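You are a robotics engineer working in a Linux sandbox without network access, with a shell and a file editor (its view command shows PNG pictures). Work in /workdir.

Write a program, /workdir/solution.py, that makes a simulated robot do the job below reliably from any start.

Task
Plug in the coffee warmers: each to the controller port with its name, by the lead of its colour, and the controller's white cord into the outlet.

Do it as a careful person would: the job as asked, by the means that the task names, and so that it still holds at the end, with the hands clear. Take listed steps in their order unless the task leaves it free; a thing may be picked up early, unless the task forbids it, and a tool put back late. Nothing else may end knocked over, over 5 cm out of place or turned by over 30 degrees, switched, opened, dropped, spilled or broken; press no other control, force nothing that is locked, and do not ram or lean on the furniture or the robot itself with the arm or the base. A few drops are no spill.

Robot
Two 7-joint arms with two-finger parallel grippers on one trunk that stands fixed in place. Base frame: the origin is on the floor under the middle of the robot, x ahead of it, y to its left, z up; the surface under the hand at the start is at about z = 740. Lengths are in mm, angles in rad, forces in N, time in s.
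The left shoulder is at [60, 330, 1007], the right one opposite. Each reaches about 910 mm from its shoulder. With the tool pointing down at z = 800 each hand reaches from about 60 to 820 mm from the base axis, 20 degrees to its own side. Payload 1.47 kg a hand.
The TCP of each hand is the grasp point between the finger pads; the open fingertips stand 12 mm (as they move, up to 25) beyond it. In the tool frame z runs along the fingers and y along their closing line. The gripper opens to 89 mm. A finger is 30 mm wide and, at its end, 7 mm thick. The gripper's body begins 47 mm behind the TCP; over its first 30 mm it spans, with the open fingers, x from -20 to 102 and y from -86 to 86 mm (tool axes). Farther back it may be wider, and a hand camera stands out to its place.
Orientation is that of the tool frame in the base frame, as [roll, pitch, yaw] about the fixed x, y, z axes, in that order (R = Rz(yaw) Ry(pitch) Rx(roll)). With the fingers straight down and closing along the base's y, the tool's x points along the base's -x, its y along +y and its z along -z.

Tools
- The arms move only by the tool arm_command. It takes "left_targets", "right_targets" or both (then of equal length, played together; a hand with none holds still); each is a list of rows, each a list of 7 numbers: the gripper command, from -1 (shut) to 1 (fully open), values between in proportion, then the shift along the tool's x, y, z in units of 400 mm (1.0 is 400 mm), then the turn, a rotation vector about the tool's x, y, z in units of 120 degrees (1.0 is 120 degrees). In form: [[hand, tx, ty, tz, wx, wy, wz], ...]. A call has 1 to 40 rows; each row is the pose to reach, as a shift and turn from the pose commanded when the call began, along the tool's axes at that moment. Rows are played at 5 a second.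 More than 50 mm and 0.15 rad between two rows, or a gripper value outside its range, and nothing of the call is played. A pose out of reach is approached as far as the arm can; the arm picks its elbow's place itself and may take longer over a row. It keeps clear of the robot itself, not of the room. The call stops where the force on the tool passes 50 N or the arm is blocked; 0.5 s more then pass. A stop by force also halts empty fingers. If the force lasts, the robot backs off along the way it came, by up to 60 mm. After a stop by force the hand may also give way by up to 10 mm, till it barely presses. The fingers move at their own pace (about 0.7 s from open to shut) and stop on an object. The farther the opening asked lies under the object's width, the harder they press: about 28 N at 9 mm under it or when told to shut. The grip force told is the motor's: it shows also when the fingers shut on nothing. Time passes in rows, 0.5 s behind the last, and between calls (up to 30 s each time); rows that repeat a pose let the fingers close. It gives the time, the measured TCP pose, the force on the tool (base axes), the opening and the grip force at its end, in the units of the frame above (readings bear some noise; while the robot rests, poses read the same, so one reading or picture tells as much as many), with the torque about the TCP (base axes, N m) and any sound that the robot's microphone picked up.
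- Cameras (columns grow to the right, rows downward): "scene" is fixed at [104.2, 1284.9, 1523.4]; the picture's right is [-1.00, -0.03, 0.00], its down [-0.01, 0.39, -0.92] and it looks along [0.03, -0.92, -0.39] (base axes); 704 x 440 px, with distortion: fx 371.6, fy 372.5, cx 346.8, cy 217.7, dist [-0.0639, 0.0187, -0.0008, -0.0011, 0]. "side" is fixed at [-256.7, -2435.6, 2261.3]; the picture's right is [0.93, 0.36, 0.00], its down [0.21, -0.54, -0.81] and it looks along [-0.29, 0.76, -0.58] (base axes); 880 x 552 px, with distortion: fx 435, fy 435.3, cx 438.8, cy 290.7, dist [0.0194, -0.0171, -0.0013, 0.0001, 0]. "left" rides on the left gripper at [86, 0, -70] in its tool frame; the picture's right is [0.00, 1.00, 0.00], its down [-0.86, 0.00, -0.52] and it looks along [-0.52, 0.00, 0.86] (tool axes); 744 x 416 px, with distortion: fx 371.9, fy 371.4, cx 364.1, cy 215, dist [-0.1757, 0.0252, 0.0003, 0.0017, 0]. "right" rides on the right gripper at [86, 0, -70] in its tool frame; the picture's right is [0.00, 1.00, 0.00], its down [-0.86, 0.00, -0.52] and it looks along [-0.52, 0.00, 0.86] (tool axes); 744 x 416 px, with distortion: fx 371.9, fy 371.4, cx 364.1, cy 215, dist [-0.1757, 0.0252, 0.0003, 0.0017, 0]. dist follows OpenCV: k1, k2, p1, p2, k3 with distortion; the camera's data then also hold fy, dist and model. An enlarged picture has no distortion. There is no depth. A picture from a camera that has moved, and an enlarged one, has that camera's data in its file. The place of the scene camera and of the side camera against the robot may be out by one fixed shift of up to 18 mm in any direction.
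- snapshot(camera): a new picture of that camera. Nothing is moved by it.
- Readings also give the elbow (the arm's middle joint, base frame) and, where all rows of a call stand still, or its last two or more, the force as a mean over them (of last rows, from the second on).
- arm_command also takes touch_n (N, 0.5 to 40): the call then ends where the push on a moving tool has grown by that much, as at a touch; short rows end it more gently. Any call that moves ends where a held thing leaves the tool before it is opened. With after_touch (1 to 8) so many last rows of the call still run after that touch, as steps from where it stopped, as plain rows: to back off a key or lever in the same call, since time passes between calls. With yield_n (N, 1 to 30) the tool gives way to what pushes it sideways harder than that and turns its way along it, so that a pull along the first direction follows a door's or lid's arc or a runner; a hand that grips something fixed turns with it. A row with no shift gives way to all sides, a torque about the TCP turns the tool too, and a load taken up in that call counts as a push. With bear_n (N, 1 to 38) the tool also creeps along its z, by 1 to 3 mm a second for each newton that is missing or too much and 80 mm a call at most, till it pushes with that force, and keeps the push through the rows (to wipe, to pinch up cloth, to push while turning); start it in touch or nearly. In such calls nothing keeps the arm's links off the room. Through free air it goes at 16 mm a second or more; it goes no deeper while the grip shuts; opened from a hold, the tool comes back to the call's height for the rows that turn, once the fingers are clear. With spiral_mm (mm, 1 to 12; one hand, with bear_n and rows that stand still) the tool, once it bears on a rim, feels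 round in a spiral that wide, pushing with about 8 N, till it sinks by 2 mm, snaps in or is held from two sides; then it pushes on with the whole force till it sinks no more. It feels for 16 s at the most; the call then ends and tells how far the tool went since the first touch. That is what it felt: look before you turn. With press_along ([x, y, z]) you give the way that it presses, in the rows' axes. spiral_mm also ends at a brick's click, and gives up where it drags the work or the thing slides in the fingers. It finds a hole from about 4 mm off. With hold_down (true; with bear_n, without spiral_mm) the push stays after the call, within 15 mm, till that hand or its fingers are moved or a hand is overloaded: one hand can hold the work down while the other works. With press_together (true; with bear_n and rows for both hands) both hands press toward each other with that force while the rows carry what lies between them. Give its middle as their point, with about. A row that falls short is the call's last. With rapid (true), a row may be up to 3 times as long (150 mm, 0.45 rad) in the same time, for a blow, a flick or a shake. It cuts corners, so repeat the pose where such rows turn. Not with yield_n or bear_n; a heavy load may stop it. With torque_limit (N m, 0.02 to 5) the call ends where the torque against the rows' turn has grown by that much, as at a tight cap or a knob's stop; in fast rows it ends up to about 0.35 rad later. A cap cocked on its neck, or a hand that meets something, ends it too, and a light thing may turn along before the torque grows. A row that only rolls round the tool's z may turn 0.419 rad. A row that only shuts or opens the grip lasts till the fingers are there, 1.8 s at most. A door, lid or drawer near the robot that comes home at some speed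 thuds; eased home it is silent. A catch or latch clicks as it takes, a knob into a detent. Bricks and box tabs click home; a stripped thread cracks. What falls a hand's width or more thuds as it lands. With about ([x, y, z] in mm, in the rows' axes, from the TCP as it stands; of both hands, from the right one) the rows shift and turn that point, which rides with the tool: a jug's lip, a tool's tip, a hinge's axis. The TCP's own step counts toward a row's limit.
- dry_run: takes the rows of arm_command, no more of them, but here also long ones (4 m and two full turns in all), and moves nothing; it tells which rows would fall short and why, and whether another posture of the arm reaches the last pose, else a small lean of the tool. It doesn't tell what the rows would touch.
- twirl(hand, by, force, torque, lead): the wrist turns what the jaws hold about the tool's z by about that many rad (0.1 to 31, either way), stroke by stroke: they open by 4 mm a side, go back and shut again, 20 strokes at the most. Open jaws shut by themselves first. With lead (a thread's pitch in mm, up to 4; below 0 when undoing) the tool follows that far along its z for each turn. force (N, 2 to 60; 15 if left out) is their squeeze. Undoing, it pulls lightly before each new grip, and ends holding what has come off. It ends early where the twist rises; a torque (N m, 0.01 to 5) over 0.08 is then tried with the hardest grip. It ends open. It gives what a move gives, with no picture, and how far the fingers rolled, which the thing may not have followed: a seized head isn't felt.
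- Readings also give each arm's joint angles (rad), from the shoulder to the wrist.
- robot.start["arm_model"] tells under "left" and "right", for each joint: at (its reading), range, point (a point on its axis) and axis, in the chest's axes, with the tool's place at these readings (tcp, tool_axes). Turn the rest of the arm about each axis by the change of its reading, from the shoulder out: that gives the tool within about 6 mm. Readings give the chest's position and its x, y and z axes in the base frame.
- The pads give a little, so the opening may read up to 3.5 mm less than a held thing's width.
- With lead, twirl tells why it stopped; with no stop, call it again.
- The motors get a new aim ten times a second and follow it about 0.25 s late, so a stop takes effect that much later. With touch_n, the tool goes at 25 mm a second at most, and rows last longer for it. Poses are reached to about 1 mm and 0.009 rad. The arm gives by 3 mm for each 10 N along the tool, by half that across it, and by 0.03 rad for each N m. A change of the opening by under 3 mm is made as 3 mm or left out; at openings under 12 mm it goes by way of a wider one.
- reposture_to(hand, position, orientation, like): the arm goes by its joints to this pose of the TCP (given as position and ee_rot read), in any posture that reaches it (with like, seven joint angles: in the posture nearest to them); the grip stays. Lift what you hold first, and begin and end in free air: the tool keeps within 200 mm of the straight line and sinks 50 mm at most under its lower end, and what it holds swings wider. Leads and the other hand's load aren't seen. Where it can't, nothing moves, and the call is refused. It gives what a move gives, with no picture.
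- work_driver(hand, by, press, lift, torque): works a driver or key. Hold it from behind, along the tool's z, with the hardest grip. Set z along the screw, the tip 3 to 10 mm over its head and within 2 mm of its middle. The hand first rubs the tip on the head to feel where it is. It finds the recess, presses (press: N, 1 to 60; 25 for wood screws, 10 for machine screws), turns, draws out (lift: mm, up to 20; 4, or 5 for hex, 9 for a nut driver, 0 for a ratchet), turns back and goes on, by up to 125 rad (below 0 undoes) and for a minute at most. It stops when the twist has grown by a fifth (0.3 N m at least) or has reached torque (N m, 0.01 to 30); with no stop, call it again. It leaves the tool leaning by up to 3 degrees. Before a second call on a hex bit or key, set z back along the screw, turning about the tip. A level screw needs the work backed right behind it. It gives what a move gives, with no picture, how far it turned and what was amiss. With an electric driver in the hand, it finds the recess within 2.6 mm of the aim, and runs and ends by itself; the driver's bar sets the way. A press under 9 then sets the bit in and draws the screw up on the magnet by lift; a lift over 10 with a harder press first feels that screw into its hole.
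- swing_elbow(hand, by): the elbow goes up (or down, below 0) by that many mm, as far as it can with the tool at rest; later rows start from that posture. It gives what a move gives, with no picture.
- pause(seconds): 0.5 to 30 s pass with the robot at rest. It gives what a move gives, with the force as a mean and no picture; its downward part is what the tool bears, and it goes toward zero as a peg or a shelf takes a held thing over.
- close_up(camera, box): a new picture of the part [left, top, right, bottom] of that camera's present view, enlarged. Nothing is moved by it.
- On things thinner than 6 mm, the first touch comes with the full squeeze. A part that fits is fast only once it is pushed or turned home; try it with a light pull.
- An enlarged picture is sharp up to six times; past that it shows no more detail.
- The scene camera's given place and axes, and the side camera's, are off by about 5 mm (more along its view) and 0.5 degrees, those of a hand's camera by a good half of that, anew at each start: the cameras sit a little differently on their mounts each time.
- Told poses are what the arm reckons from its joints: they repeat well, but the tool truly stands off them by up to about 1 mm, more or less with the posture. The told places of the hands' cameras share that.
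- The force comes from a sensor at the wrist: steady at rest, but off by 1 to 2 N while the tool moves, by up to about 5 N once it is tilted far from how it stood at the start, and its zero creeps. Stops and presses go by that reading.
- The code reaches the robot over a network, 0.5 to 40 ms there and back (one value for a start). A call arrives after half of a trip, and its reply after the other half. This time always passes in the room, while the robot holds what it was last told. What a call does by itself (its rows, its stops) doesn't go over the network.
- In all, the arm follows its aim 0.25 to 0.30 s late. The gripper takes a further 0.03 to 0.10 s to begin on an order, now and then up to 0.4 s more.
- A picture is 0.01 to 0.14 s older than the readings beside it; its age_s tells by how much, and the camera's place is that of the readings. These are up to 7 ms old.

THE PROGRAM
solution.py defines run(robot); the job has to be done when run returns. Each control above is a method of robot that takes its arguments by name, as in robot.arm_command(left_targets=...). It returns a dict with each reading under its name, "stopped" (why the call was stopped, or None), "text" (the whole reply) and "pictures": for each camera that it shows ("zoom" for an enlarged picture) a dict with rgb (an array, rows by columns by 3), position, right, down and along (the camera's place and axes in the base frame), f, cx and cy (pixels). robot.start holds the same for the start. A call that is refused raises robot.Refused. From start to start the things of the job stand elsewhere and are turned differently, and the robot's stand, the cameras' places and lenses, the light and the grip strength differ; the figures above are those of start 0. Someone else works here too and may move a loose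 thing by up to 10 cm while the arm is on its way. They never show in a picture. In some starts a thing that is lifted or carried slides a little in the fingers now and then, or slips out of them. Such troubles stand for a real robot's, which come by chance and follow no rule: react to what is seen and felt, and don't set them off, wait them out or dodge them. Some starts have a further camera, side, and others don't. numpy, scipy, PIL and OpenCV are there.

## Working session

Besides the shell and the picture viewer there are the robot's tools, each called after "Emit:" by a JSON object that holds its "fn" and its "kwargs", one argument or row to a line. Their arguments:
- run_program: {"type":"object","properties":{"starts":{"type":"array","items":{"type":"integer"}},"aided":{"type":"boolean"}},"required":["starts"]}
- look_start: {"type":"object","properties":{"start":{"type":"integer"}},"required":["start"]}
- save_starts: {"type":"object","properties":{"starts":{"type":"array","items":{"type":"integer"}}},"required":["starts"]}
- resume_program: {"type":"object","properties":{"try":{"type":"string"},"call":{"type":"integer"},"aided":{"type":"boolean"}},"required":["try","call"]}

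Start 0 reads:
time_s: 0.0
left_position: [467.3, 259.3, 1025.9]
left_ee_rot: [3.14, 0.002, -3.141]
left_ft_force: [0.0, 0.0, 0.0]
left_wrist_torque: [0.0, 0.0, 0.0]
left_grip_width: 88.8
left_finger_force: 0.1
left_joint angles: [1.482, -0.557, -1.061, 2.079, -0.49, 1.382, -2.548]
left_elbow: [94.0, 466.9, 1269.2]
right_position: [355.8, -162.6, 1129.1]
right_ee_rot: [-3.14, 0.002, -3.14]
right_ft_force: [0.0, 0.0, 0.0]
right_wrist_torque: [0.0, 0.0, 0.0]
right_grip_width: 88.8
right_finger_force: 0.0
right_joint angles: [1.141, -0.506, -0.442, 1.995, -0.211, 1.611, -2.402]
right_elbow: [39.0, -430.8, 1285.8]
chest position: [0.0, -0.0, 1007.0]
chest axes: [[1.0, 0.0, 0.0], [0.0, 1.0, 0.0], [0.0, 0.0, 1.0]]
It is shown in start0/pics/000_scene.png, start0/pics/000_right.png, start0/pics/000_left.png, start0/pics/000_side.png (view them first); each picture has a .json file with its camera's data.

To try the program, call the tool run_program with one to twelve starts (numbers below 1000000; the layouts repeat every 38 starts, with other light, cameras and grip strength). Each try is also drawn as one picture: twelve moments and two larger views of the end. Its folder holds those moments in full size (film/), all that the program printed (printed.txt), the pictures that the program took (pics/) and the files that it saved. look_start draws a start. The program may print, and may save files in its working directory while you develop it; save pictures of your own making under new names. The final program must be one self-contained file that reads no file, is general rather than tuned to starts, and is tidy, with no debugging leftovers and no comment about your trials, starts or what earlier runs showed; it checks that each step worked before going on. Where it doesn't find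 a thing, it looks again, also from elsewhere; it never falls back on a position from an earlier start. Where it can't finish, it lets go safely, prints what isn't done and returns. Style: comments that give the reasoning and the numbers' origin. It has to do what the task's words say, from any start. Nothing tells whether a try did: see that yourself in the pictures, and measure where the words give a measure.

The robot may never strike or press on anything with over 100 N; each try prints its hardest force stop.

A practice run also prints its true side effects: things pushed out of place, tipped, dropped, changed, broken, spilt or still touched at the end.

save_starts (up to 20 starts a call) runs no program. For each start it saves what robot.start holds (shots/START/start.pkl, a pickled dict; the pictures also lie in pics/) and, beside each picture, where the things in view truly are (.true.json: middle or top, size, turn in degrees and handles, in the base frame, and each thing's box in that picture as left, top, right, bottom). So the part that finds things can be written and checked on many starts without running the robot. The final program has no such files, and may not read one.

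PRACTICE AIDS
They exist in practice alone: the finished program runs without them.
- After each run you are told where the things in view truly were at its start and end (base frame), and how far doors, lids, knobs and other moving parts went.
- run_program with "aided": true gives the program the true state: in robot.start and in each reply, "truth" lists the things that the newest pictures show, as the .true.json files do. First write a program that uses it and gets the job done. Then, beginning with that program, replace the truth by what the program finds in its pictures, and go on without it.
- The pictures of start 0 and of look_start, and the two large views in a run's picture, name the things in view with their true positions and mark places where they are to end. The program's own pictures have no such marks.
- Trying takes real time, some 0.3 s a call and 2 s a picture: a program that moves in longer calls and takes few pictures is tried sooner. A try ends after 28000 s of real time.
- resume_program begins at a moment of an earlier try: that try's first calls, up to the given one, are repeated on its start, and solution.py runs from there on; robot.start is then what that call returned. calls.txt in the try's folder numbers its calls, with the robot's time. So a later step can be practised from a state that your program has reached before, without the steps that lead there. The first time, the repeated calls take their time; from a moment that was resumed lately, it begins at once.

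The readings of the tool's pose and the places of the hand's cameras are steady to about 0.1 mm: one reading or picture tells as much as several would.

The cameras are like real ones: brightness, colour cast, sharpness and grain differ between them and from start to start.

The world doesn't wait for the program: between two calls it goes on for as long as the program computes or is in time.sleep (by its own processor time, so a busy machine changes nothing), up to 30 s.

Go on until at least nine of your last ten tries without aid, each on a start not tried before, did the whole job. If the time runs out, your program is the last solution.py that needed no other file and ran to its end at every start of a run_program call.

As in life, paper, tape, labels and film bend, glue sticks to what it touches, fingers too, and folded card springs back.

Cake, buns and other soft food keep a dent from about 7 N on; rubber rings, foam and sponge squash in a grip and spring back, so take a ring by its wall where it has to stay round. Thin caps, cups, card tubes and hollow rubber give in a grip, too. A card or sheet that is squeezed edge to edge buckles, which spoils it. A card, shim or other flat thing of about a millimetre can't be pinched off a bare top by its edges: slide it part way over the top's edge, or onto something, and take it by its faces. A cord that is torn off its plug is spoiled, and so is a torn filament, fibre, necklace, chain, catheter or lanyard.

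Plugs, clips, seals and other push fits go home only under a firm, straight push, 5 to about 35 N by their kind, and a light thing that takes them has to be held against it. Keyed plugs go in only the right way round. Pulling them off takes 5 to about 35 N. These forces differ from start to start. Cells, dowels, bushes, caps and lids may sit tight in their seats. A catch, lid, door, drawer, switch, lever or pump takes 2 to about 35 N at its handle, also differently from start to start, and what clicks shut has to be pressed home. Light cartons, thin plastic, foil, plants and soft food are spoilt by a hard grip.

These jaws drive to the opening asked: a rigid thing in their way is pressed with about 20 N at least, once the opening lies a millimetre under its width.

```bash
cd /workdir; ls -laR . | head -50; cat start0/pics/*.json; nproc; python3 -V
```

```text
.:
total 16
drwxr-xr-x  4 agent agent 4096 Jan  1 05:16 .
drwxr-xr-x 22 root  root  4096 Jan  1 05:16 ..
drwxr-xr-x  2 agent agent 4096 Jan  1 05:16 pics
drwxr-xr-x  3 agent agent 4096 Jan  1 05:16 start0

./pics:
total 8
drwxr-xr-x 2 agent agent 4096 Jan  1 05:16 .
drwxr-xr-x 4 agent agent 4096 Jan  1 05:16 ..

./start0:
total 12
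drwxr-xr-x 3 agent agent 4096 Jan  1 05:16 .
drwxr-xr-x 4 agent agent 4096 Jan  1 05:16 ..
drwxr-xr-x 2 agent agent 4096 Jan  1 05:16 pics

./start0/pics:
total 2136
drwxr-xr-x 2 agent agent   4096 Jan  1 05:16 .
drwxr-xr-x 3 agent agent   4096 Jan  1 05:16 ..
-rw-r--r-- 1 agent agent    272 Jan  1  1970 000_left.json
-rw-r--r-- 1 agent agent 383390 Jan  1  1970 000_left.png
-rw-r--r-- 1 agent agent    272 Jan  1  1970 000_right.json
-rw-r--r-- 1 agent agent 405185 Jan  1  1970 000_right.png
-rw-r--r-- 1 agent agent    278 Jan  1  1970 000_scene.json
-rw-r--r-- 1 agent agent 522216 Jan  1  1970 000_scene.png
-rw-r--r-- 1 agent agent    277 Jan  1  1970 000_side.json
-rw-r--r-- 1 agent agent 844713 Jan  1  1970 000_side.png
{"position": [380.4, 259.2, 1095.2], "right": [-0.0002, 1.0, 0.0032], "down": [0.8543, -0.0015, 0.5197], "along": [0.5197, 0.0028, -0.8543], "f": 371.9, "cx": 364.1, "cy": 215.0, "fy": 371.4, "dist": [-0.1757, 0.0252, 0.0003, 0.0017, 0], "model": "radial", "age_s": 0.053}{"position": [269.0, -163.1, 1199.7], "right": [-0.0022, 1.0, 0.0002], "down": [0.8546, 0.0018, 0.5192], "along": [0.5192, 0.0013, -0.8546], "f": 371.9, "cx": 364.1, "cy": 215.0, "fy": 371.4, "dist": [-0.1757, 0.0252, 0.0003, 0.0017, 0], "model": "radial", "age_s": 0.042}{"position": [104.2, 1284.9, 1523.4], "right": [-0.9996, -0.0285, 0.0], "down": [-0.0112, 0.3931, -0.9194], "along": [0.0262, -0.9191, -0.3932], "f": 371.6, "cx": 346.8, "cy": 217.7, "fy": 372.5, "dist": [-0.0639, 0.0187, -0.0008, -0.0011, 0], "model": "radial", "age_s": 0.072}{"position": [-256.7, -2435.6, 2261.3], "right": [0.9331, 0.3595, 0.0], "down": [0.2099, -0.5447, -0.8119], "along": [-0.2919, 0.7576, -0.5838], "f": 435.0, "cx": 438.8, "cy": 290.7, "fy": 435.3, "dist": [0.0194, -0.0171, -0.0013, 0.0001, 0], "model":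 "radial", "age_s": 0.049}2
Python 3.13.15
```

View /workdir/start0/pics/000_scene.png

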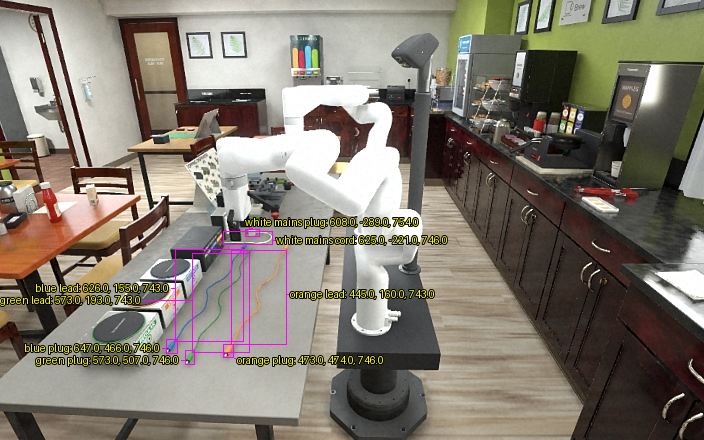

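View /workdir/start0/pics/000_right.png

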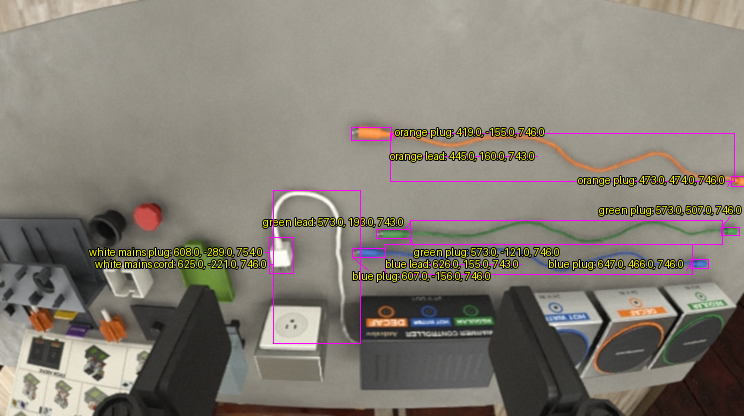

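View /workdir/start0/pics/000_left.png

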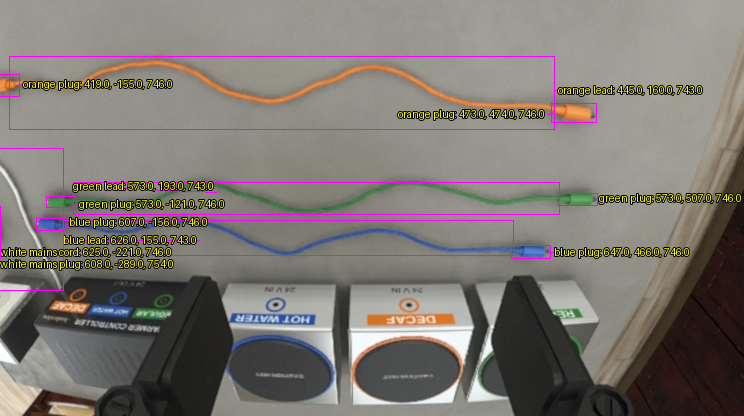

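View /workdir/start0/pics/000_side.png

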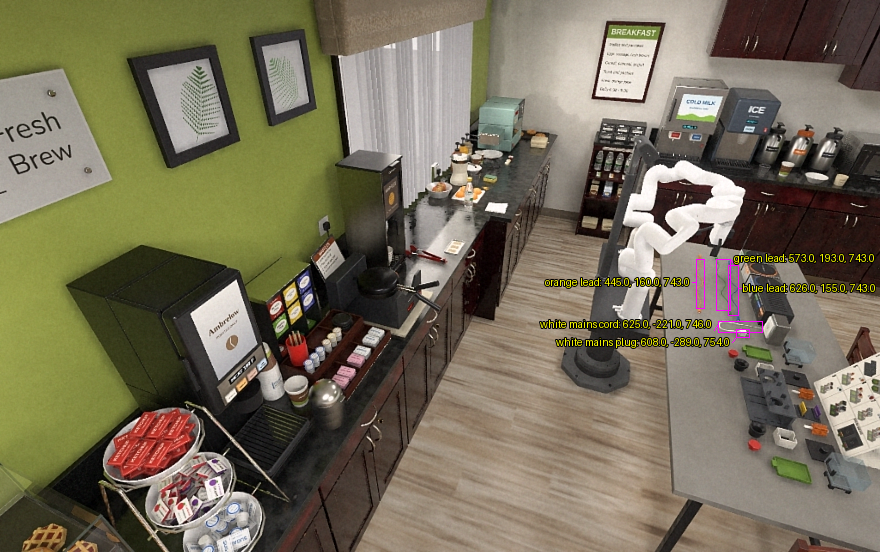

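Emit:
{"fn": "save_starts", "kwargs": {
  "starts": [0,1,2,3,4,5,6,7,8,9,10,11]
}}

```text
shots/0: start.pkl, pics/000_scene.true.json, pics/000_right.true.json, pics/000_left.true.json, pics/000_side.true.json
shots/1: start.pkl, pics/000_scene.true.json, pics/000_right.true.json, pics/000_left.true.json, pics/000_side.true.json
shots/2: start.pkl, pics/000_scene.true.json, pics/000_right.true.json, pics/000_left.true.json, pics/000_side.true.json
shots/3: start.pkl, pics/000_scene.true.json, pics/000_right.true.json, pics/000_left.true.json, pics/000_side.true.json
shots/4: start.pkl, pics/000_scene.true.json, pics/000_right.true.json, pics/000_left.true.json, pics/000_side.true.json
shots/5: start.pkl, pics/000_scene.true.json, pics/000_right.true.json, pics/000_left.true.json, pics/000_side.true.json
shots/6: start.pkl, pics/000_scene.true.json, pics/000_right.true.json, pics/000_left.true.json, pics/000_side.true.json
shots/7: start.pkl, pics/000_scene.true.json, pics/000_right.true.json, pics/000_left.true.json, pics/000_side.true.json
shots/8: start.pkl, pics/000_scene.true.json, pics/000_right.true.json, pics/000_left.true.json, pics/000_side.true.json
shots/9: start.pkl, pics/000_scene.true.json, pics/000_right.true.json, pics/000_left.true.json, pics/000_side.true.json
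shots/10: start.pkl, pics/000_scene.true.json, pics/000_right.true.json, pics/000_left.true.json, pics/000_side.true.json
shots/11: start.pkl, pics/000_scene.true.json, pics/000_right.true.json, pics/000_left.true.json, pics/000_side.true.json
```

```bash
cd /workdir; ls -R shots/0; for c in scene right left side; do echo $c; cat shots/0/pics/000_$c.true.json; echo; done; python3 -c "
import pickle
d=pickle.load(open('shots/0/start.pkl','rb'))
for k,v in d.items():
    if k=='pictures':
        for c,p in v.items(): print(c,{a:(b if a!='rgb' else b.shape) for a,b in p.items()})
    else: print(k,repr(v))
"
```

```text
shots/0:
pics
start.pkl

shots/0/pics:
000_left.json
000_left.png
000_left.true.json
000_right.json
000_right.png
000_right.true.json
000_scene.json
000_scene.png
000_scene.true.json
000_side.json
000_side.png
000_side.true.json
scene
{"time_s": 0.0, "things": [{"name": "green lead", "centre": [573.0, 193.0, 743.0], "corners": [[573.0, 484.0, 746.0], [573.0, -98.0, 746.0], [573.0, -98.0, 746.0], [573.0, 484.0, 746.0]], "top_z": 747.0, "box": [192, 253, 249, 352]}, {"name": "green plug", "centre": [573.0, 507.0, 746.0], "size": [13.0, 13.0, 50.0], "yaw": -6.0, "tilt": 90, "foot_top_z": [740.0, 753.0], "box": [185, 350, 194, 364]}, {"name": "green plug", "centre": [573.0, -121.0, 746.0], "size": [13.0, 13.0, 50.0], "yaw": -172.0, "tilt": 90, "foot_top_z": [740.0, 753.0]}, {"name": "orange lead", "centre": [445.0, 160.0, 743.0], "corners": [[421.0, -132.0, 746.0], [421.0, -132.0, 746.0], [471.0, 452.0, 746.0], [471.0, 452.0, 746.0]], "top_z": 747.0, "box": [231, 250, 286, 344]}, {"name": "orange plug", "centre": [473.0, 474.0, 746.0], "size": [13.0, 13.0, 50.0], "yaw": -20.0, "tilt": 90, "foot_top_z": [740.0, 753.0], "box": [223, 344, 233, 357]}, {"name": "orange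 plug", "centre": [419.0, -155.0, 746.0], "size": [13.0, 13.0, 50.0], "yaw": 177.0, "tilt": 90, "foot_top_z": [740.0, 753.0]}, {"name": "blue lead", "centre": [626.0, 155.0, 743.0], "corners": [[609.0, -133.0, 746.0], [609.0, -133.0, 746.0], [645.0, 444.0, 746.0], [645.0, 444.0, 746.0]], "top_z": 747.0, "box": [175, 249, 243, 341]}, {"name": "blue plug", "centre": [647.0, 466.0, 746.0], "size": [13.0, 13.0, 50.0], "yaw": -12.0, "tilt": 90, "foot_top_z": [740.0, 753.0], "box": [166, 339, 177, 353]}, {"name": "blue plug", "centre": [607.0, -156.0, 746.0], "size": [13.0, 13.0, 50.0], "yaw": 180.0, "tilt": 90, "foot_top_z": [740.0, 753.0]}, {"name": "white mains cord", "centre": [625.0, -221.0, 746.0], "corners": [[515.0, -222.0, 743.0], [523.0, -285.0, 746.0], [799.0, -184.0, 756.0], [800.0, -170.0, 758.0]], "top_z": 758.0, "box": [223, 231, 272, 244]}, {"name": "white mains plug", "centre": [608.0, -289.0, 754.0], "size": [28.0, 28.0, 65.0], "yaw": -86.0, "tilt": 90, "foot_top_z": [740.0, 768.0], "box": [245, 229, 259, 236]}]}
right
{"time_s": 0.0, "things": [{"name": "green lead", "centre": [573.0, 193.0, 743.0], "corners": [[573.0, 484.0, 746.0], [573.0, -98.0, 746.0], [573.0, -98.0, 746.0], [573.0, 484.0, 746.0]], "top_z": 747.0, "box": [410, 220, 722, 244]}, {"name": "green plug", "centre": [573.0, 507.0, 746.0], "size": [13.0, 13.0, 50.0], "yaw": -6.0, "tilt": 90, "foot_top_z": [740.0, 753.0], "box": [721, 227, 739, 235]}, {"name": "green plug", "centre": [573.0, -121.0, 746.0], "size": [13.0, 13.0, 50.0], "yaw": -172.0, "tilt": 90, "foot_top_z": [740.0, 753.0], "box": [376, 229, 410, 238]}, {"name": "orange lead", "centre": [445.0, 160.0, 743.0], "corners": [[421.0, -132.0, 746.0], [421.0, -132.0, 746.0], [471.0, 452.0, 746.0], [471.0, 452.0, 746.0]], "top_z": 747.0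, "box": [390, 133, 734, 181]}, {"name": "orange plug", "centre": [473.0, 474.0, 746.0], "size": [13.0, 13.0, 50.0], "yaw": -20.0, "tilt": 90, "foot_top_z": [740.0, 753.0], "box": [731, 176, 750, 186]}, {"name": "orange plug", "centre": [419.0, -155.0, 746.0], "size": [13.0, 13.0, 50.0], "yaw": 177.0, "tilt": 90, "foot_top_z": [740.0, 753.0], "box": [351, 127, 391, 140]}, {"name": "blue lead", "centre": [626.0, 155.0, 743.0], "corners": [[609.0, -133.0, 746.0], [609.0, -133.0, 746.0], [645.0, 444.0, 746.0], [645.0, 444.0, 746.0]], "top_z": 747.0, "box": [385, 244, 692, 274]}, {"name": "blue plug", "centre": [647.0, 466.0, 746.0], "size": [13.0, 13.0, 50.0], "yaw": -12.0, "tilt": 90, "foot_top_z": [740.0, 753.0], "box": [690, 259, 708, 268]}, {"name": "blue plug", "centre": [607.0, -156.0, 746.0], "size": [13.0, 13.0, 50.0], "yaw": 180.0, "tilt": 90, "foot_top_z": [740.0, 753.0], "box": [352, 248, 385, 257]}, {"name": "white mains cord", "centre": [625.0, -221.0, 746.0], "corners": [[515.0, -222.0, 743.0], [523.0, -285.0, 746.0], [799.0, -184.0, 756.0], [800.0, -170.0, 758.0]], "top_z": 758.0, "box": [273, 190, 360, 343]}, {"name": "white mains plug", "centre": [608.0, -289.0, 754.0], "size": [28.0, 28.0, 65.0], "yaw": -86.0, "tilt": 90, "foot_top_z": [740.0, 768.0], "box": [269, 237, 293, 273]}]}
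left
{"time_s": 0.0, "things": [{"name": "green lead", "centre": [573.0, 193.0, 743.0], "corners": [[573.0, 484.0, 746.0], [573.0, -98.0, 746.0], [573.0, -98.0, 746.0], [573.0, 484.0, 746.0]], "top_z": 747.0, "box": [73, 182, 559, 214]}, {"name": "green plug", "centre": [573.0, 507.0, 746.0], "size": [13.0, 13.0, 50.0], "yaw": -6.0, "tilt": 90, "foot_top_z": [740.0, 753.0], "box": [557, 193, 597, 205]}, {"name": "green plug", "centre": [573.0, -121.0, 746.0], "size": [13.0, 13.0, 50.0], "yaw": -172.0, "tilt": 90, "foot_top_z": [740.0, 753.0], "box": [46, 196, 75, 207]}, {"name": "orange lead", "centre": [445.0, 160.0, 743.0], "corners": [[421.0, -132.0, 746.0], [421.0, -132.0, 746.0], [471.0, 452.0, 746.0], [471.0, 452.0, 746.0]], "top_z": 747.0, "box": [9, 56, 554, 129]}, {"name": "orange plug", "centre": [473.0, 474.0, 746.0], "size": [13.0, 13.0, 50.0], "yaw": -20.0, "tilt": 90, "foot_top_z": [740.0, 753.0], "box": [551, 103, 596, 122]}, {"name": "orange plug", "centre": [419.0, -155.0, 746.0], "size": [13.0, 13.0, 50.0], "yaw": 177.0, "tilt": 90, "foot_top_z": [740.0, 753.0], "box": [-15, 74, 19, 96]}, {"name": "blue lead", "centre": [626.0, 155.0, 743.0], "corners": [[609.0, -133.0, 746.0], [609.0, -133.0, 746.0], [645.0, 444.0, 746.0], [645.0, 444.0, 746.0]], "top_z": 747.0, "box": [63, 220, 513, 255]}, {"name": "blue plug", "centre": [647.0, 466.0, 746.0], "size": [13.0, 13.0, 50.0], "yaw": -12.0, "tilt": 90, "foot_top_z": [740.0, 753.0], "box": [511, 245, 550, 258]}, {"name": "blue plug", "centre": [607.0, -156.0, 746.0], "size": [13.0, 13.0, 50.0], "yaw": 180.0, "tilt": 90, "foot_top_z": [740.0, 753.0], "box": [36, 218, 65, 230]}, {"name": "white mains cord", "centre": [625.0, -221.0, 746.0], "corners": [[515.0, -222.0, 743.0], [523.0, -285.0, 746.0], [799.0, -184.0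, 756.0], [800.0, -170.0, 758.0]], "top_z": 758.0, "box": [-32, 148, 63, 290]}, {"name": "white mains plug", "centre": [608.0, -289.0, 754.0], "size": [28.0, 28.0, 65.0], "yaw": -86.0, "tilt": 90, "foot_top_z": [740.0, 768.0], "box": [-30, 206, 0, 247]}]}
side
{"time_s": 0.0, "things": [{"name": "green lead", "centre": [573.0, 193.0, 743.0], "corners": [[573.0, 484.0, 746.0], [573.0, -98.0, 746.0], [573.0, -98.0, 746.0], [573.0, 484.0, 746.0]], "top_z": 747.0, "box": [716, 259, 730, 310]}, {"name": "green plug", "centre": [573.0, 507.0, 746.0], "size": [13.0, 13.0, 50.0], "yaw": -6.0, "tilt": 90, "foot_top_z": [740.0, 753.0]}, {"name": "green plug", "centre": [573.0, -121.0, 746.0], "size": [13.0, 13.0, 50.0], "yaw": -172.0, "tilt": 90, "foot_top_z": [740.0, 753.0]}, {"name": "orange lead", "centre": [445.0, 160.0, 743.0], "corners": [[421.0, -132.0, 746.0], [421.0, -132.0, 746.0], [471.0, 452.0, 746.0], [471.0, 452.0, 746.0]], "top_z": 747.0, "box": [696, 259, 704, 308]}, {"name": "orange plug", "centre": [473.0, 474.0, 746.0], "size": [13.0, 13.0, 50.0], "yaw": -20.0, "tilt": 90, "foot_top_z": [740.0, 753.0]}, {"name": "orange plug", "centre": [419.0, -155.0, 746.0], "size": [13.0, 13.0, 50.0], "yaw": 177.0, "tilt": 90, "foot_top_z": [740.0, 753.0]}, {"name": "blue lead", "centre": [626.0, 155.0, 743.0], "corners": [[609.0, -133.0, 746.0], [609.0, -133.0, 746.0], [645.0, 444.0, 746.0], [645.0, 444.0, 746.0]], "top_z": 747.0, "box": [728, 265, 738, 315]}, {"name": "blue plug", "centre": [647.0, 466.0, 746.0], "size": [13.0, 13.0, 50.0], "yaw": -12.0, "tilt": 90, "foot_top_z": [740.0, 753.0]}, {"name": "blue plug", "centre": [607.0, -156.0, 746.0], "size": [13.0, 13.0, 50.0], "yaw": 180.0, "tilt": 90, "foot_top_z": [740.0, 753.0]}, {"name": "white mains cord", "centre":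 [625.0, -221.0, 746.0], "corners": [[515.0, -222.0, 743.0], [523.0, -285.0, 746.0], [799.0, -184.0, 756.0], [800.0, -170.0, 758.0]], "top_z": 758.0, "box": [718, 321, 762, 332]}, {"name": "white mains plug", "centre": [608.0, -289.0, 754.0], "size": [28.0, 28.0, 65.0], "yaw": -86.0, "tilt": 90, "foot_top_z": [740.0, 768.0], "box": [736, 329, 749, 337]}]}
stopped None
text 'time_s: 0.0\nleft_position: [467.3, 259.3, 1025.9]\nleft_ee_rot: [3.14, 0.002, -3.141]\nleft_ft_force: [0.0, 0.0, 0.0]\nleft_wrist_torque: [0.0, 0.0, 0.0]\nleft_grip_width: 88.8\nleft_finger_force: 0.1\nleft_joint angles: [1.482, -0.557, -1.061, 2.079, -0.49, 1.382, -2.548]\nleft_elbow: [94.0, 466.9, 1269.2]\nright_position: [355.8, -162.6, 1129.1]\nright_ee_rot: [-3.14, 0.002, -3.14]\nright_ft_force: [0.0, 0.0, 0.0]\nright_wrist_torque: [0.0, 0.0, 0.0]\nright_grip_width: 88.8\nright_finger_force: 0.0\nright_joint angles: [1.141, -0.506, -0.442, 1.995, -0.211, 1.611, -2.402]\nright_elbow: [39.0, -430.8, 1285.8]\nchest position: [0.0, -0.0, 1007.0]\nchest axes: [[1.0, 0.0, 0.0], [0.0, 1.0, 0.0], [0.0, 0.0, 1.0]]'
time_s 0.0
left_position [467.3, 259.3, 1025.9]
left_ee_rot [3.14, 0.002, -3.141]
left_ft_force [0.0, 0.0, 0.0]
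left_wrist_torque [0.0, 0.0, 0.0]
left_grip_width 88.8
left_finger_force 0.1
left_joint angles [1.482, -0.557, -1.061, 2.079, -0.49, 1.382, -2.548]
left_elbow [94.0, 466.9, 1269.2]
right_position [355.8, -162.6, 1129.1]
right_ee_rot [-3.14, 0.002, -3.14]
right_ft_force [0.0, 0.0, 0.0]
right_wrist_torque [0.0, 0.0, 0.0]
right_grip_width 88.8
right_finger_force 0.0
right_joint angles [1.141, -0.506, -0.442, 1.995, -0.211, 1.611, -2.402]
right_elbow [39.0, -430.8, 1285.8]
chest position [0.0, -0.0, 1007.0]
chest axes [[1.0, 0.0, 0.0], [0.0, 1.0, 0.0], [0.0, 0.0, 1.0]]
scene {'position': array([ 104.2, 1284.9, 1523.4]), 'right': array([-0.9996, -0.0285,  0.    ]), 'down': array([-0.0112,  0.3931, -0.9194]), 'along': array([ 0.0262, -0.9191, -0.3932]), 'f': 371.6, 'cx': 346.8, 'cy': 217.7, 'fy': 372.5, 'dist': array([-0.0639,  0.0187, -0.0008, -0.0011,  0.    ]), 'model': 'radial', 'age_s': 0.072, 'rgb': (440, 704, 3)}
right {'position': array([ 269. , -163.1, 1199.7]), 'right': array([-2.2e-03,  1.0e+00,  2.0e-04]), 'down': array([0.8546, 0.0018, 0.5192]), 'along': array([ 0.5192,  0.0013, -0.8546]), 'f': 371.9, 'cx': 364.1, 'cy': 215.0, 'fy': 371.4, 'dist': array([-0.1757,  0.0252,  0.0003,  0.0017,  0.    ]), 'model': 'radial', 'age_s': 0.042, 'rgb': (416, 744, 3)}
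left {'position': array([ 380.4,  259.2, 1095.2]), 'right': array([-2.0e-04,  1.0e+00,  3.2e-03]), 'down': array([ 0.8543, -0.0015,  0.5197]), 'along': array([ 0.5197,  0.0028, -0.8543]), 'f': 371.9, 'cx': 364.1, 'cy': 215.0, 'fy': 371.4, 'dist': array([-0.1757,  0.0252,  0.0003,  0.0017,  0.    ]), 'model': 'radial', 'age_s': 0.053, 'rgb': (416, 744, 3)}
side {'position': array([ -256.7, -2435.6,  2261.3]), 'right': array([0.9331, 0.3595, 0.    ]), 'down': array([ 0.2099, -0.5447, -0.8119]), 'along': array([-0.2919,  0.7576, -0.5838]), 'f': 435.0, 'cx': 438.8, 'cy': 290.7, 'fy': 435.3, 'dist': array([ 0.0194, -0.0171, -0.0013,  0.0001,  0.    ]), 'model': 'radial', 'age_s': 0.049, 'rgb': (552, 880, 3)}
arm_model {'left': {'at': [1.48248, -0.55746, -1.06081, 2.07834, -0.49114, 1.38178, -2.54818], 'range': [[-3.05433, 3.05433], [-2.02458, 2.05949], [-3.05433, 3.05433], [-0.05236, 3.15905], [-3.05433, 3.05433], [-1.65806, 3.10669], [-3.05433, 3.05433]], 'point': [[60.0, 330.0, 0.0], [60.0, 330.0, 0.0], [46.3, 484.4, 248.7], [93.9, 466.8, 262.2], [403.8, 301.6, 265.4], [403.8, 301.6, 265.4], [467.0, 259.2, 168.5]], 'axis': [[0.0, 0.0, -1.0], [0.9961, 0.0883, 0.0], [0.0467, -0.5269, -0.8486], [0.4209, 0.7808, -0.4617], [-0.8144, 0.5494, 0.1868], [0.5596, 0.8288, 0.0019], [-0.002, -0.0009, 1.0]], 'slides': [False, False, False, False, False, False, False], 'tcp': [467.2, 259.3, 18.7], 'tool_axes': [[-1.0, 0.0005, -0.002], [0.0005, 1.0, 0.0009], [0.002, 0.0009, -1.0]]}, 'right': {'at': [1.14145, -0.50615, -0.4407, 1.99421, -0.21101, 1.61146, -2.40175], 'range': [[-3.05433, 3.05433], [-2.02458, 2.05949], [-3.05433, 3.05433], [-0.05236, 3.15905], [-3.05433, 3.05433], [-1.65806, 3.10669], [-3.05433, 3.05433]], 'point': [[60.0, -330.0, 0.0], [60.0, -330.0, 0.0], [0.9, -459.2, 256.3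], [38.5, -430.7, 279.3], [299.4, -213.4, 368.9], [299.4, -213.4, 368.9], [355.6, -162.3, 271.8]], 'axis': [[0.0, 0.0, 1.0], [-0.9093, 0.4162, 0.0], [-0.2018, -0.4408, 0.8746], [-0.6671, 0.7157, 0.2068], [0.7367, 0.675, 0.0404], [-0.6755, 0.7374, -0.0024], [0.0014, -0.002, -1.0]], 'slides': [False, False, False, False, False, False, False], 'tcp': [355.8, -162.6, 122.0], 'tool_axes': [[-1.0, -0.0018, -0.0014], [-0.0018, 1.0, -0.002], [0.0014, -0.002, -1.0]]}}
```

```bash
cd /workdir; mkdir -p dev view; cat > dev/montage.py <<'E'
import sys, cv2, numpy as np
def montage(files, cols, out, scale=1.0, labels=None):
    ims=[cv2.imread(f) if isinstance(f,str) else f for f in files]
    ims=[cv2.resize(i,None,fx=scale,fy=scale,interpolation=cv2.INTER_AREA if scale<1 else cv2.INTER_CUBIC) for i in ims]
    h=max(i.shape[0] for i in ims); w=max(i.shape[1] for i in ims)
    rows=(len(ims)+cols-1)//cols
    M=np.zeros((rows*h,cols*w,3),np.uint8)
    for k,i in enumerate(ims):
        r,c=divmod(k,cols); M[r*h:r*h+i.shape[0],c*w:c*w+i.shape[1]]=i
        lab=labels[k] if labels else (files[k][-40:] if isinstance(files[k],str) else '')
        cv2.putText(M,lab,(c*w+4,r*h+14),0,0.45,(0,0,0),3);cv2.putText(M,lab,(c*w+4,r*h+14),0,0.45,(0,255,255),1)
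    cv2.imwrite(out,M)
if __name__=='__main__':
    montage(sys.argv[4:],int(sys.argv[2]),sys.argv[1],float(sys.argv[3]))
E
python3 dev/montage.py view/a.png 2 1 $(for s in 1 2 3 4; do echo shots/$s/pics/000_right.png shots/$s/pics/000_left.png; done)
python3 dev/montage.py view/b.png 2 1 $(for s in 5 6 7 8; do echo shots/$s/pics/000_right.png shots/$s/pics/000_left.png; done)
python3 dev/montage.py view/c.png 3 0.9 $(for s in 0 1 2 3 4 5 6 7 8 9 10 11; do echo shots/$s/pics/000_scene.png; done)
python3 -c "
import pickle,json
for s in range(12):
    d=pickle.load(open(f'shots/{s}/start.pkl','rb'))
    print(s,d['left_position'],d['right_position'],d['chest position'],d['arm_model']['left']['point'][0],d['pictures']['left']['f'],d['pictures']['left']['rgb'].shape,d['pictures']['left']['dist'], d['pictures']['left']['model'])
    T={}
    for c in d['pictures']:
        for t in json.load(open(f'shots/{s}/pics/000_{c}.true.json'))['things']:
            T[(t['name'],tuple(t['centre']))]=t
    for k,t in T.items():
        if 'plug' in k[0] or ('lead' not in k[0] and 'cord' not in k[0]): print('    ',k,t.get('size'),t.get('yaw'),t.get('tilt'))
"
```

```text
0 [467.3, 259.3, 1025.9] [355.8, -162.6, 1129.1] [0.0, -0.0, 1007.0] [60.0, 330.0, 0.0] 371.9 (416, 744, 3) [-0.1757  0.0252  0.0003  0.0017  0.    ] radial
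     ('green plug', (573.0, 507.0, 746.0)) [13.0, 13.0, 50.0] -6.0 90
     ('green plug', (573.0, -121.0, 746.0)) [13.0, 13.0, 50.0] -172.0 90
     ('orange plug', (473.0, 474.0, 746.0)) [13.0, 13.0, 50.0] -20.0 90
     ('orange plug', (419.0, -155.0, 746.0)) [13.0, 13.0, 50.0] 177.0 90
     ('blue plug', (647.0, 466.0, 746.0)) [13.0, 13.0, 50.0] -12.0 90
     ('blue plug', (607.0, -156.0, 746.0)) [13.0, 13.0, 50.0] 180.0 90
     ('white mains plug', (608.0, -289.0, 754.0)) [28.0, 28.0, 65.0] -86.0 90
1 [304.1, 647.6, 1040.7] [441.5, -138.8, 1048.4] [0.1, 0.1, 1006.9] [60.0, 330.0, 0.0] 371.9 (416, 744, 3) [-0.1757  0.0252  0.0003  0.0017  0.    ] radial
     ('green plug', (436.0, 465.0, 746.0)) [13.0, 13.0, 50.0] -9.0 90
     ('green plug', (366.0, -159.0, 746.0)) [13.0, 13.0, 50.0] 178.0 90
     ('orange plug', (501.0, 590.0, 746.0)) [13.0, 13.0, 50.0] -16.0 90
     ('orange plug', (493.0, -42.0, 746.0)) [13.0, 13.0, 50.0] -179.0 90
     ('blue plug', (542.0, 562.0, 746.0)) [13.0, 13.0, 50.0] -9.0 90
     ('blue plug', (535.0, -62.0, 746.0)) [13.0, 13.0, 50.0] -177.0 90
     ('white mains plug', (574.0, -201.0, 754.0)) [28.0, 28.0, 65.0] -89.0 90
     ('catch pan', (597.0, -375.0, 751.0)) [80.0, 125.0, 22.0] -90.0 0
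     ('red knob', (485.0, -435.0, 754.0)) [42.0, 42.0, 29.0] -90.0 0
2 [393.2, 244.4, 1051.6] [442.9, -133.6, 1030.6] [0.1, 0.1, 1006.9] [60.0, 330.0, 0.0] 371.9 (416, 744, 3) [-0.1757  0.0252  0.0003  0.0017  0.    ] radial
     ('green plug', (605.0, 535.0, 746.0)) [13.0, 13.0, 50.0] -2.0 90
     ('green plug', (614.0, -92.0, 746.0)) [13.0, 13.0, 50.0] -175.0 90
     ('orange plug', (450.0, 546.0, 746.0)) [13.0, 13.0, 50.0] -11.0 90
     ('orange plug', (494.0, -84.0, 746.0)) [13.0, 13.0, 50.0] -174.0 90
     ('blue plug', (573.0, 491.0, 746.0)) [13.0, 13.0, 50.0] -9.0 90
     ('blue plug', (562.0, -133.0, 746.0)) [13.0, 13.0, 50.0] -178.0 90
     ('white mains plug', (544.0, -277.0, 754.0)) [28.0, 28.0, 65.0] -86.0 90
     ('catch pan', (597.0, -425.0, 751.0)) [80.0, 125.0, 22.0] -90.0 0
     ('red knob', (485.0, -485.0, 754.0)) [42.0, 42.0, 29.0] -90.0 0
3 [380.4, 93.8, 1100.7] [390.6, -248.5, 1104.3] [-0.1, 0.1, 1006.9] [60.0, 330.0, 0.0] 371.9 (416, 744, 3) [-0.1757  0.0252  0.0003  0.0017  0.    ] radial
     ('green plug', (498.0, 308.0, 746.0)) [13.0, 13.0, 50.0] -8.0 90
     ('green plug', (436.0, -317.0, 746.0)) [13.0, 13.0, 50.0] 179.0 90
     ('orange plug', (538.0, 418.0, 746.0)) [13.0, 13.0, 50.0] -11.0 90
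     ('orange plug', (591.0, -212.0, 746.0)) [13.0, 13.0, 50.0] -173.0 90
     ('blue plug', (658.0, 453.0, 746.0)) [13.0, 13.0, 50.0] -10.0 90
     ('blue plug', (631.0, -169.0, 746.0)) [13.0, 13.0, 50.0] -179.0 90
     ('white mains plug', (601.0, -414.0, 754.0)) [28.0, 28.0, 65.0] -93.0 90
4 [425.8, 182.4, 1071.5] [372.2, -120.8, 1084.8] [0.0, -0.1, 1007.0] [60.0, 330.0, 0.0] 371.9 (416, 744, 3) [-0.1757  0.0252  0.0003  0.0017  0.    ] radial
     ('green plug', (559.0, 401.0, 746.0)) [13.0, 13.0, 50.0] -12.0 90
     ('green plug', (449.0, -217.0, 746.0)) [13.0, 13.0, 50.0] 174.0 90
     ('orange plug', (613.0, 586.0, 746.0)) [13.0, 13.0, 50.0] -1.0 90
     ('orange plug', (661.0, -37.0, 746.0)) [13.0, 13.0, 50.0] -13.0 90
     ('blue plug', (608.0, 434.0, 747.0)) [13.0, 13.0, 50.0] -2.0 89
     ('blue plug', (631.0, -187.0, 746.0)) [13.0, 13.0, 50.0] 180.0 90
     ('white mains plug', (588.0, -344.0, 754.0)) [28.0, 28.0, 65.0] -91.0 90
5 [435.6, 156.3, 1033.4] [436.8, -244.7, 1055.5] [0.1, 0.0, 1006.9] [60.0, 330.0, 0.0] 371.9 (416, 744, 3) [-0.1757  0.0252  0.0003  0.0017  0.    ] radial
     ('green plug', (403.0, 371.0, 746.0)) [13.0, 13.0, 50.0] -2.0 90
     ('green plug', (421.0, -244.0, 746.0)) [13.0, 13.0, 50.0] -164.0 90
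     ('orange plug', (477.0, 454.0, 746.0)) [13.0, 13.0, 50.0] -7.0 90
     ('orange plug', (342.0, -162.0, 746.0)) [13.0, 13.0, 50.0] 170.0 90
     ('blue plug', (549.0, 445.0, 746.0)) [13.0, 13.0, 50.0] -11.0 90
     ('blue plug', (513.0, -178.0, 746.0)) [13.0, 13.0, 50.0] 180.0 90
     ('white mains plug', (529.0, -329.0, 754.0)) [28.0, 28.0, 65.0] -96.0 90
     ('red knob', (485.0, -535.0, 754.0)) [42.0, 42.0, 29.0] -90.0 0
     ('catch pan', (598.0, -475.0, 751.0)) [80.0, 125.0, 22.0] -90.0 0
6 [420.1, 193.8, 1021.8] [375.8, -110.8, 1074.9] [-0.1, -0.0, 1007.1] [60.0, 330.0, 0.0] 371.9 (416, 744, 3) [-0.1757  0.0252  0.0003  0.0017  0.    ] radial
     ('green plug', (521.0, 394.0, 746.0)) [13.0, 13.0, 50.0] -13.0 90
     ('green plug', (403.0, -222.0, 746.0)) [13.0, 13.0, 50.0] 174.0 90
     ('orange plug', (517.0, 570.0, 746.0)) [13.0, 13.0, 50.0] 53.0 90
     ('orange plug', (597.0, -56.0, 746.0)) [13.0, 13.0, 50.0] 85.0 90
     ('blue plug', (563.0, 466.0, 746.0)) [13.0, 13.0, 50.0] 122.0 90
     ('blue plug', (594.0, -156.0, 746.0)) [13.0, 13.0, 50.0] 168.0 90
     ('white mains plug', (575.0, -291.0, 754.0)) [28.0, 28.0, 65.0] -85.0 90
7 [433.2, 162.1, 1066.4] [434.7, -160.1, 1071.4] [0.1, -0.0, 1006.9] [60.0, 330.0, 0.0] 371.9 (416, 744, 3) [-0.1757  0.0252  0.0003  0.0017  0.    ] radial
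     ('green plug', (681.0, 497.0, 746.0)) [13.0, 13.0, 50.0] -4.0 90
     ('green plug', (663.0, -131.0, 746.0)) [13.0, 13.0, 50.0] -177.0 90
     ('orange plug', (613.0, 487.0, 746.0)) [13.0, 13.0, 50.0] -22.0 90
     ('orange plug', (532.0, -139.0, 746.0)) [13.0, 13.0, 50.0] 172.0 90
     ('blue plug', (589.0, 374.0, 746.0)) [13.0, 13.0, 50.0] 176.0 90
     ('blue plug', (507.0, -244.0, 746.0)) [13.0, 13.0, 50.0] 130.0 90
     ('white mains plug', (639.0, -360.0, 754.0)) [28.0, 28.0, 65.0] -96.0 90
8 [436.4, 154.0, 1068.1] [373.6, -273.7, 1115.6] [0.1, -0.1, 1006.8] [60.0, 330.0, 0.0] 371.9 (416, 744, 3) [-0.1757  0.0252  0.0003  0.0017  0.    ] radial
     ('green plug', (448.0, 297.0, 746.0)) [13.0, 13.0, 50.0] 0.0 90
     ('green plug', (480.0, -330.0, 746.0)) [13.0, 13.0, 50.0] -173.0 90
     ('orange plug', (483.0, 296.0, 746.0)) [13.0, 13.0, 50.0] -8.0 90
     ('orange plug', (548.0, -331.0, 747.0)) [13.0, 13.0, 50.0] -83.0 88
     ('blue plug', (596.0, 396.0, 746.0)) [13.0, 13.0, 50.0] -9.0 90
     ('blue plug', (589.0, -228.0, 746.0)) [13.0, 13.0, 50.0] -178.0 90
     ('white mains plug', (631.0, -367.0, 754.0)) [28.0, 28.0, 65.0] -93.0 90
9 [377.9, 103.6, 1116.8] [329.8, -211.1, 1129.7] [0.0, 0.0, 1007.0] [60.0, 330.0, 0.0] 371.9 (416, 744, 3) [-0.1757  0.0252  0.0003  0.0017  0.    ] radial
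     ('green plug', (435.0, 238.0, 746.0)) [13.0, 13.0, 50.0] -9.0 90
     ('green plug', (359.0, -385.0, 746.0)) [13.0, 13.0, 50.0] 177.0 90
     ('orange plug', (434.0, 389.0, 746.0)) [13.0, 13.0, 50.0] 135.0 90
     ('orange plug', (475.0, -241.0, 746.0)) [13.0, 13.0, 50.0] 161.0 90
     ('blue plug', (539.0, 337.0, 746.0)) [13.0, 13.0, 50.0] -10.0 90
     ('blue plug', (519.0, -286.0, 746.0)) [13.0, 13.0, 50.0] 169.0 90
     ('white mains plug', (578.0, -387.0, 754.0)) [28.0, 28.0, 65.0] -84.0 90
10 [376.5, 107.2, 1101.7] [398.0, -236.0, 1065.4] [-0.0, 0.2, 1006.9] [60.0, 330.0, 0.0] 371.9 (416, 744, 3) [-0.1757  0.0252  0.0003  0.0017  0.    ] radial
     ('green plug', (580.0, 482.0, 746.0)) [13.0, 13.0, 50.0] -5.0 90
     ('green plug', (572.0, -135.0, 748.0)) [13.0, 13.0, 50.0] -178.0 87
     ('orange plug', (478.0, 376.0, 746.0)) [13.0, 13.0, 50.0] -25.0 90
     ('orange plug', (377.0, -248.0, 746.0)) [13.0, 13.0, 50.0] 173.0 90
     ('blue plug', (614.0, 343.0, 746.0)) [13.0, 13.0, 50.0] -29.0 90
     ('blue plug', (572.0, -271.0, 747.0)) [13.0, 13.0, 50.0] -91.0 88
     ('white mains plug', (637.0, -335.0, 754.0)) [28.0, 28.0, 65.0] -96.0 90
     ('red knob', (535.0, -535.0, 754.0)) [42.0, 42.0, 29.0] -90.0 0
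11 [424.2, 186.3, 1024.5] [375.7, -111.7, 1121.1] [0.1, -0.2, 1007.0] [60.0, 330.0, 0.0] 371.9 (416, 744, 3) [-0.1757  0.0252  0.0003  0.0017  0.    ] radial
     ('green plug', (529.0, 559.0, 746.0)) [13.0, 13.0, 50.0] -161.0 90
     ('green plug', (601.0, -45.0, 746.0)) [13.0, 13.0, 50.0] -13.0 90
     ('orange plug', (419.0, 532.0, 746.0)) [13.0, 13.0, 50.0] -10.0 90
     ('orange plug', (480.0, -97.0, 746.0)) [13.0, 13.0, 50.0] -172.0 90
     ('blue plug', (590.0, 504.0, 746.0)) [13.0, 13.0, 50.0] -16.0 90
     ('blue plug', (582.0, -112.0, 746.0)) [13.0, 13.0, 50.0] -165.0 90
     ('white mains plug', (542.0, -272.0, 754.0)) [28.0, 28.0, 65.0] -88.0 90
```

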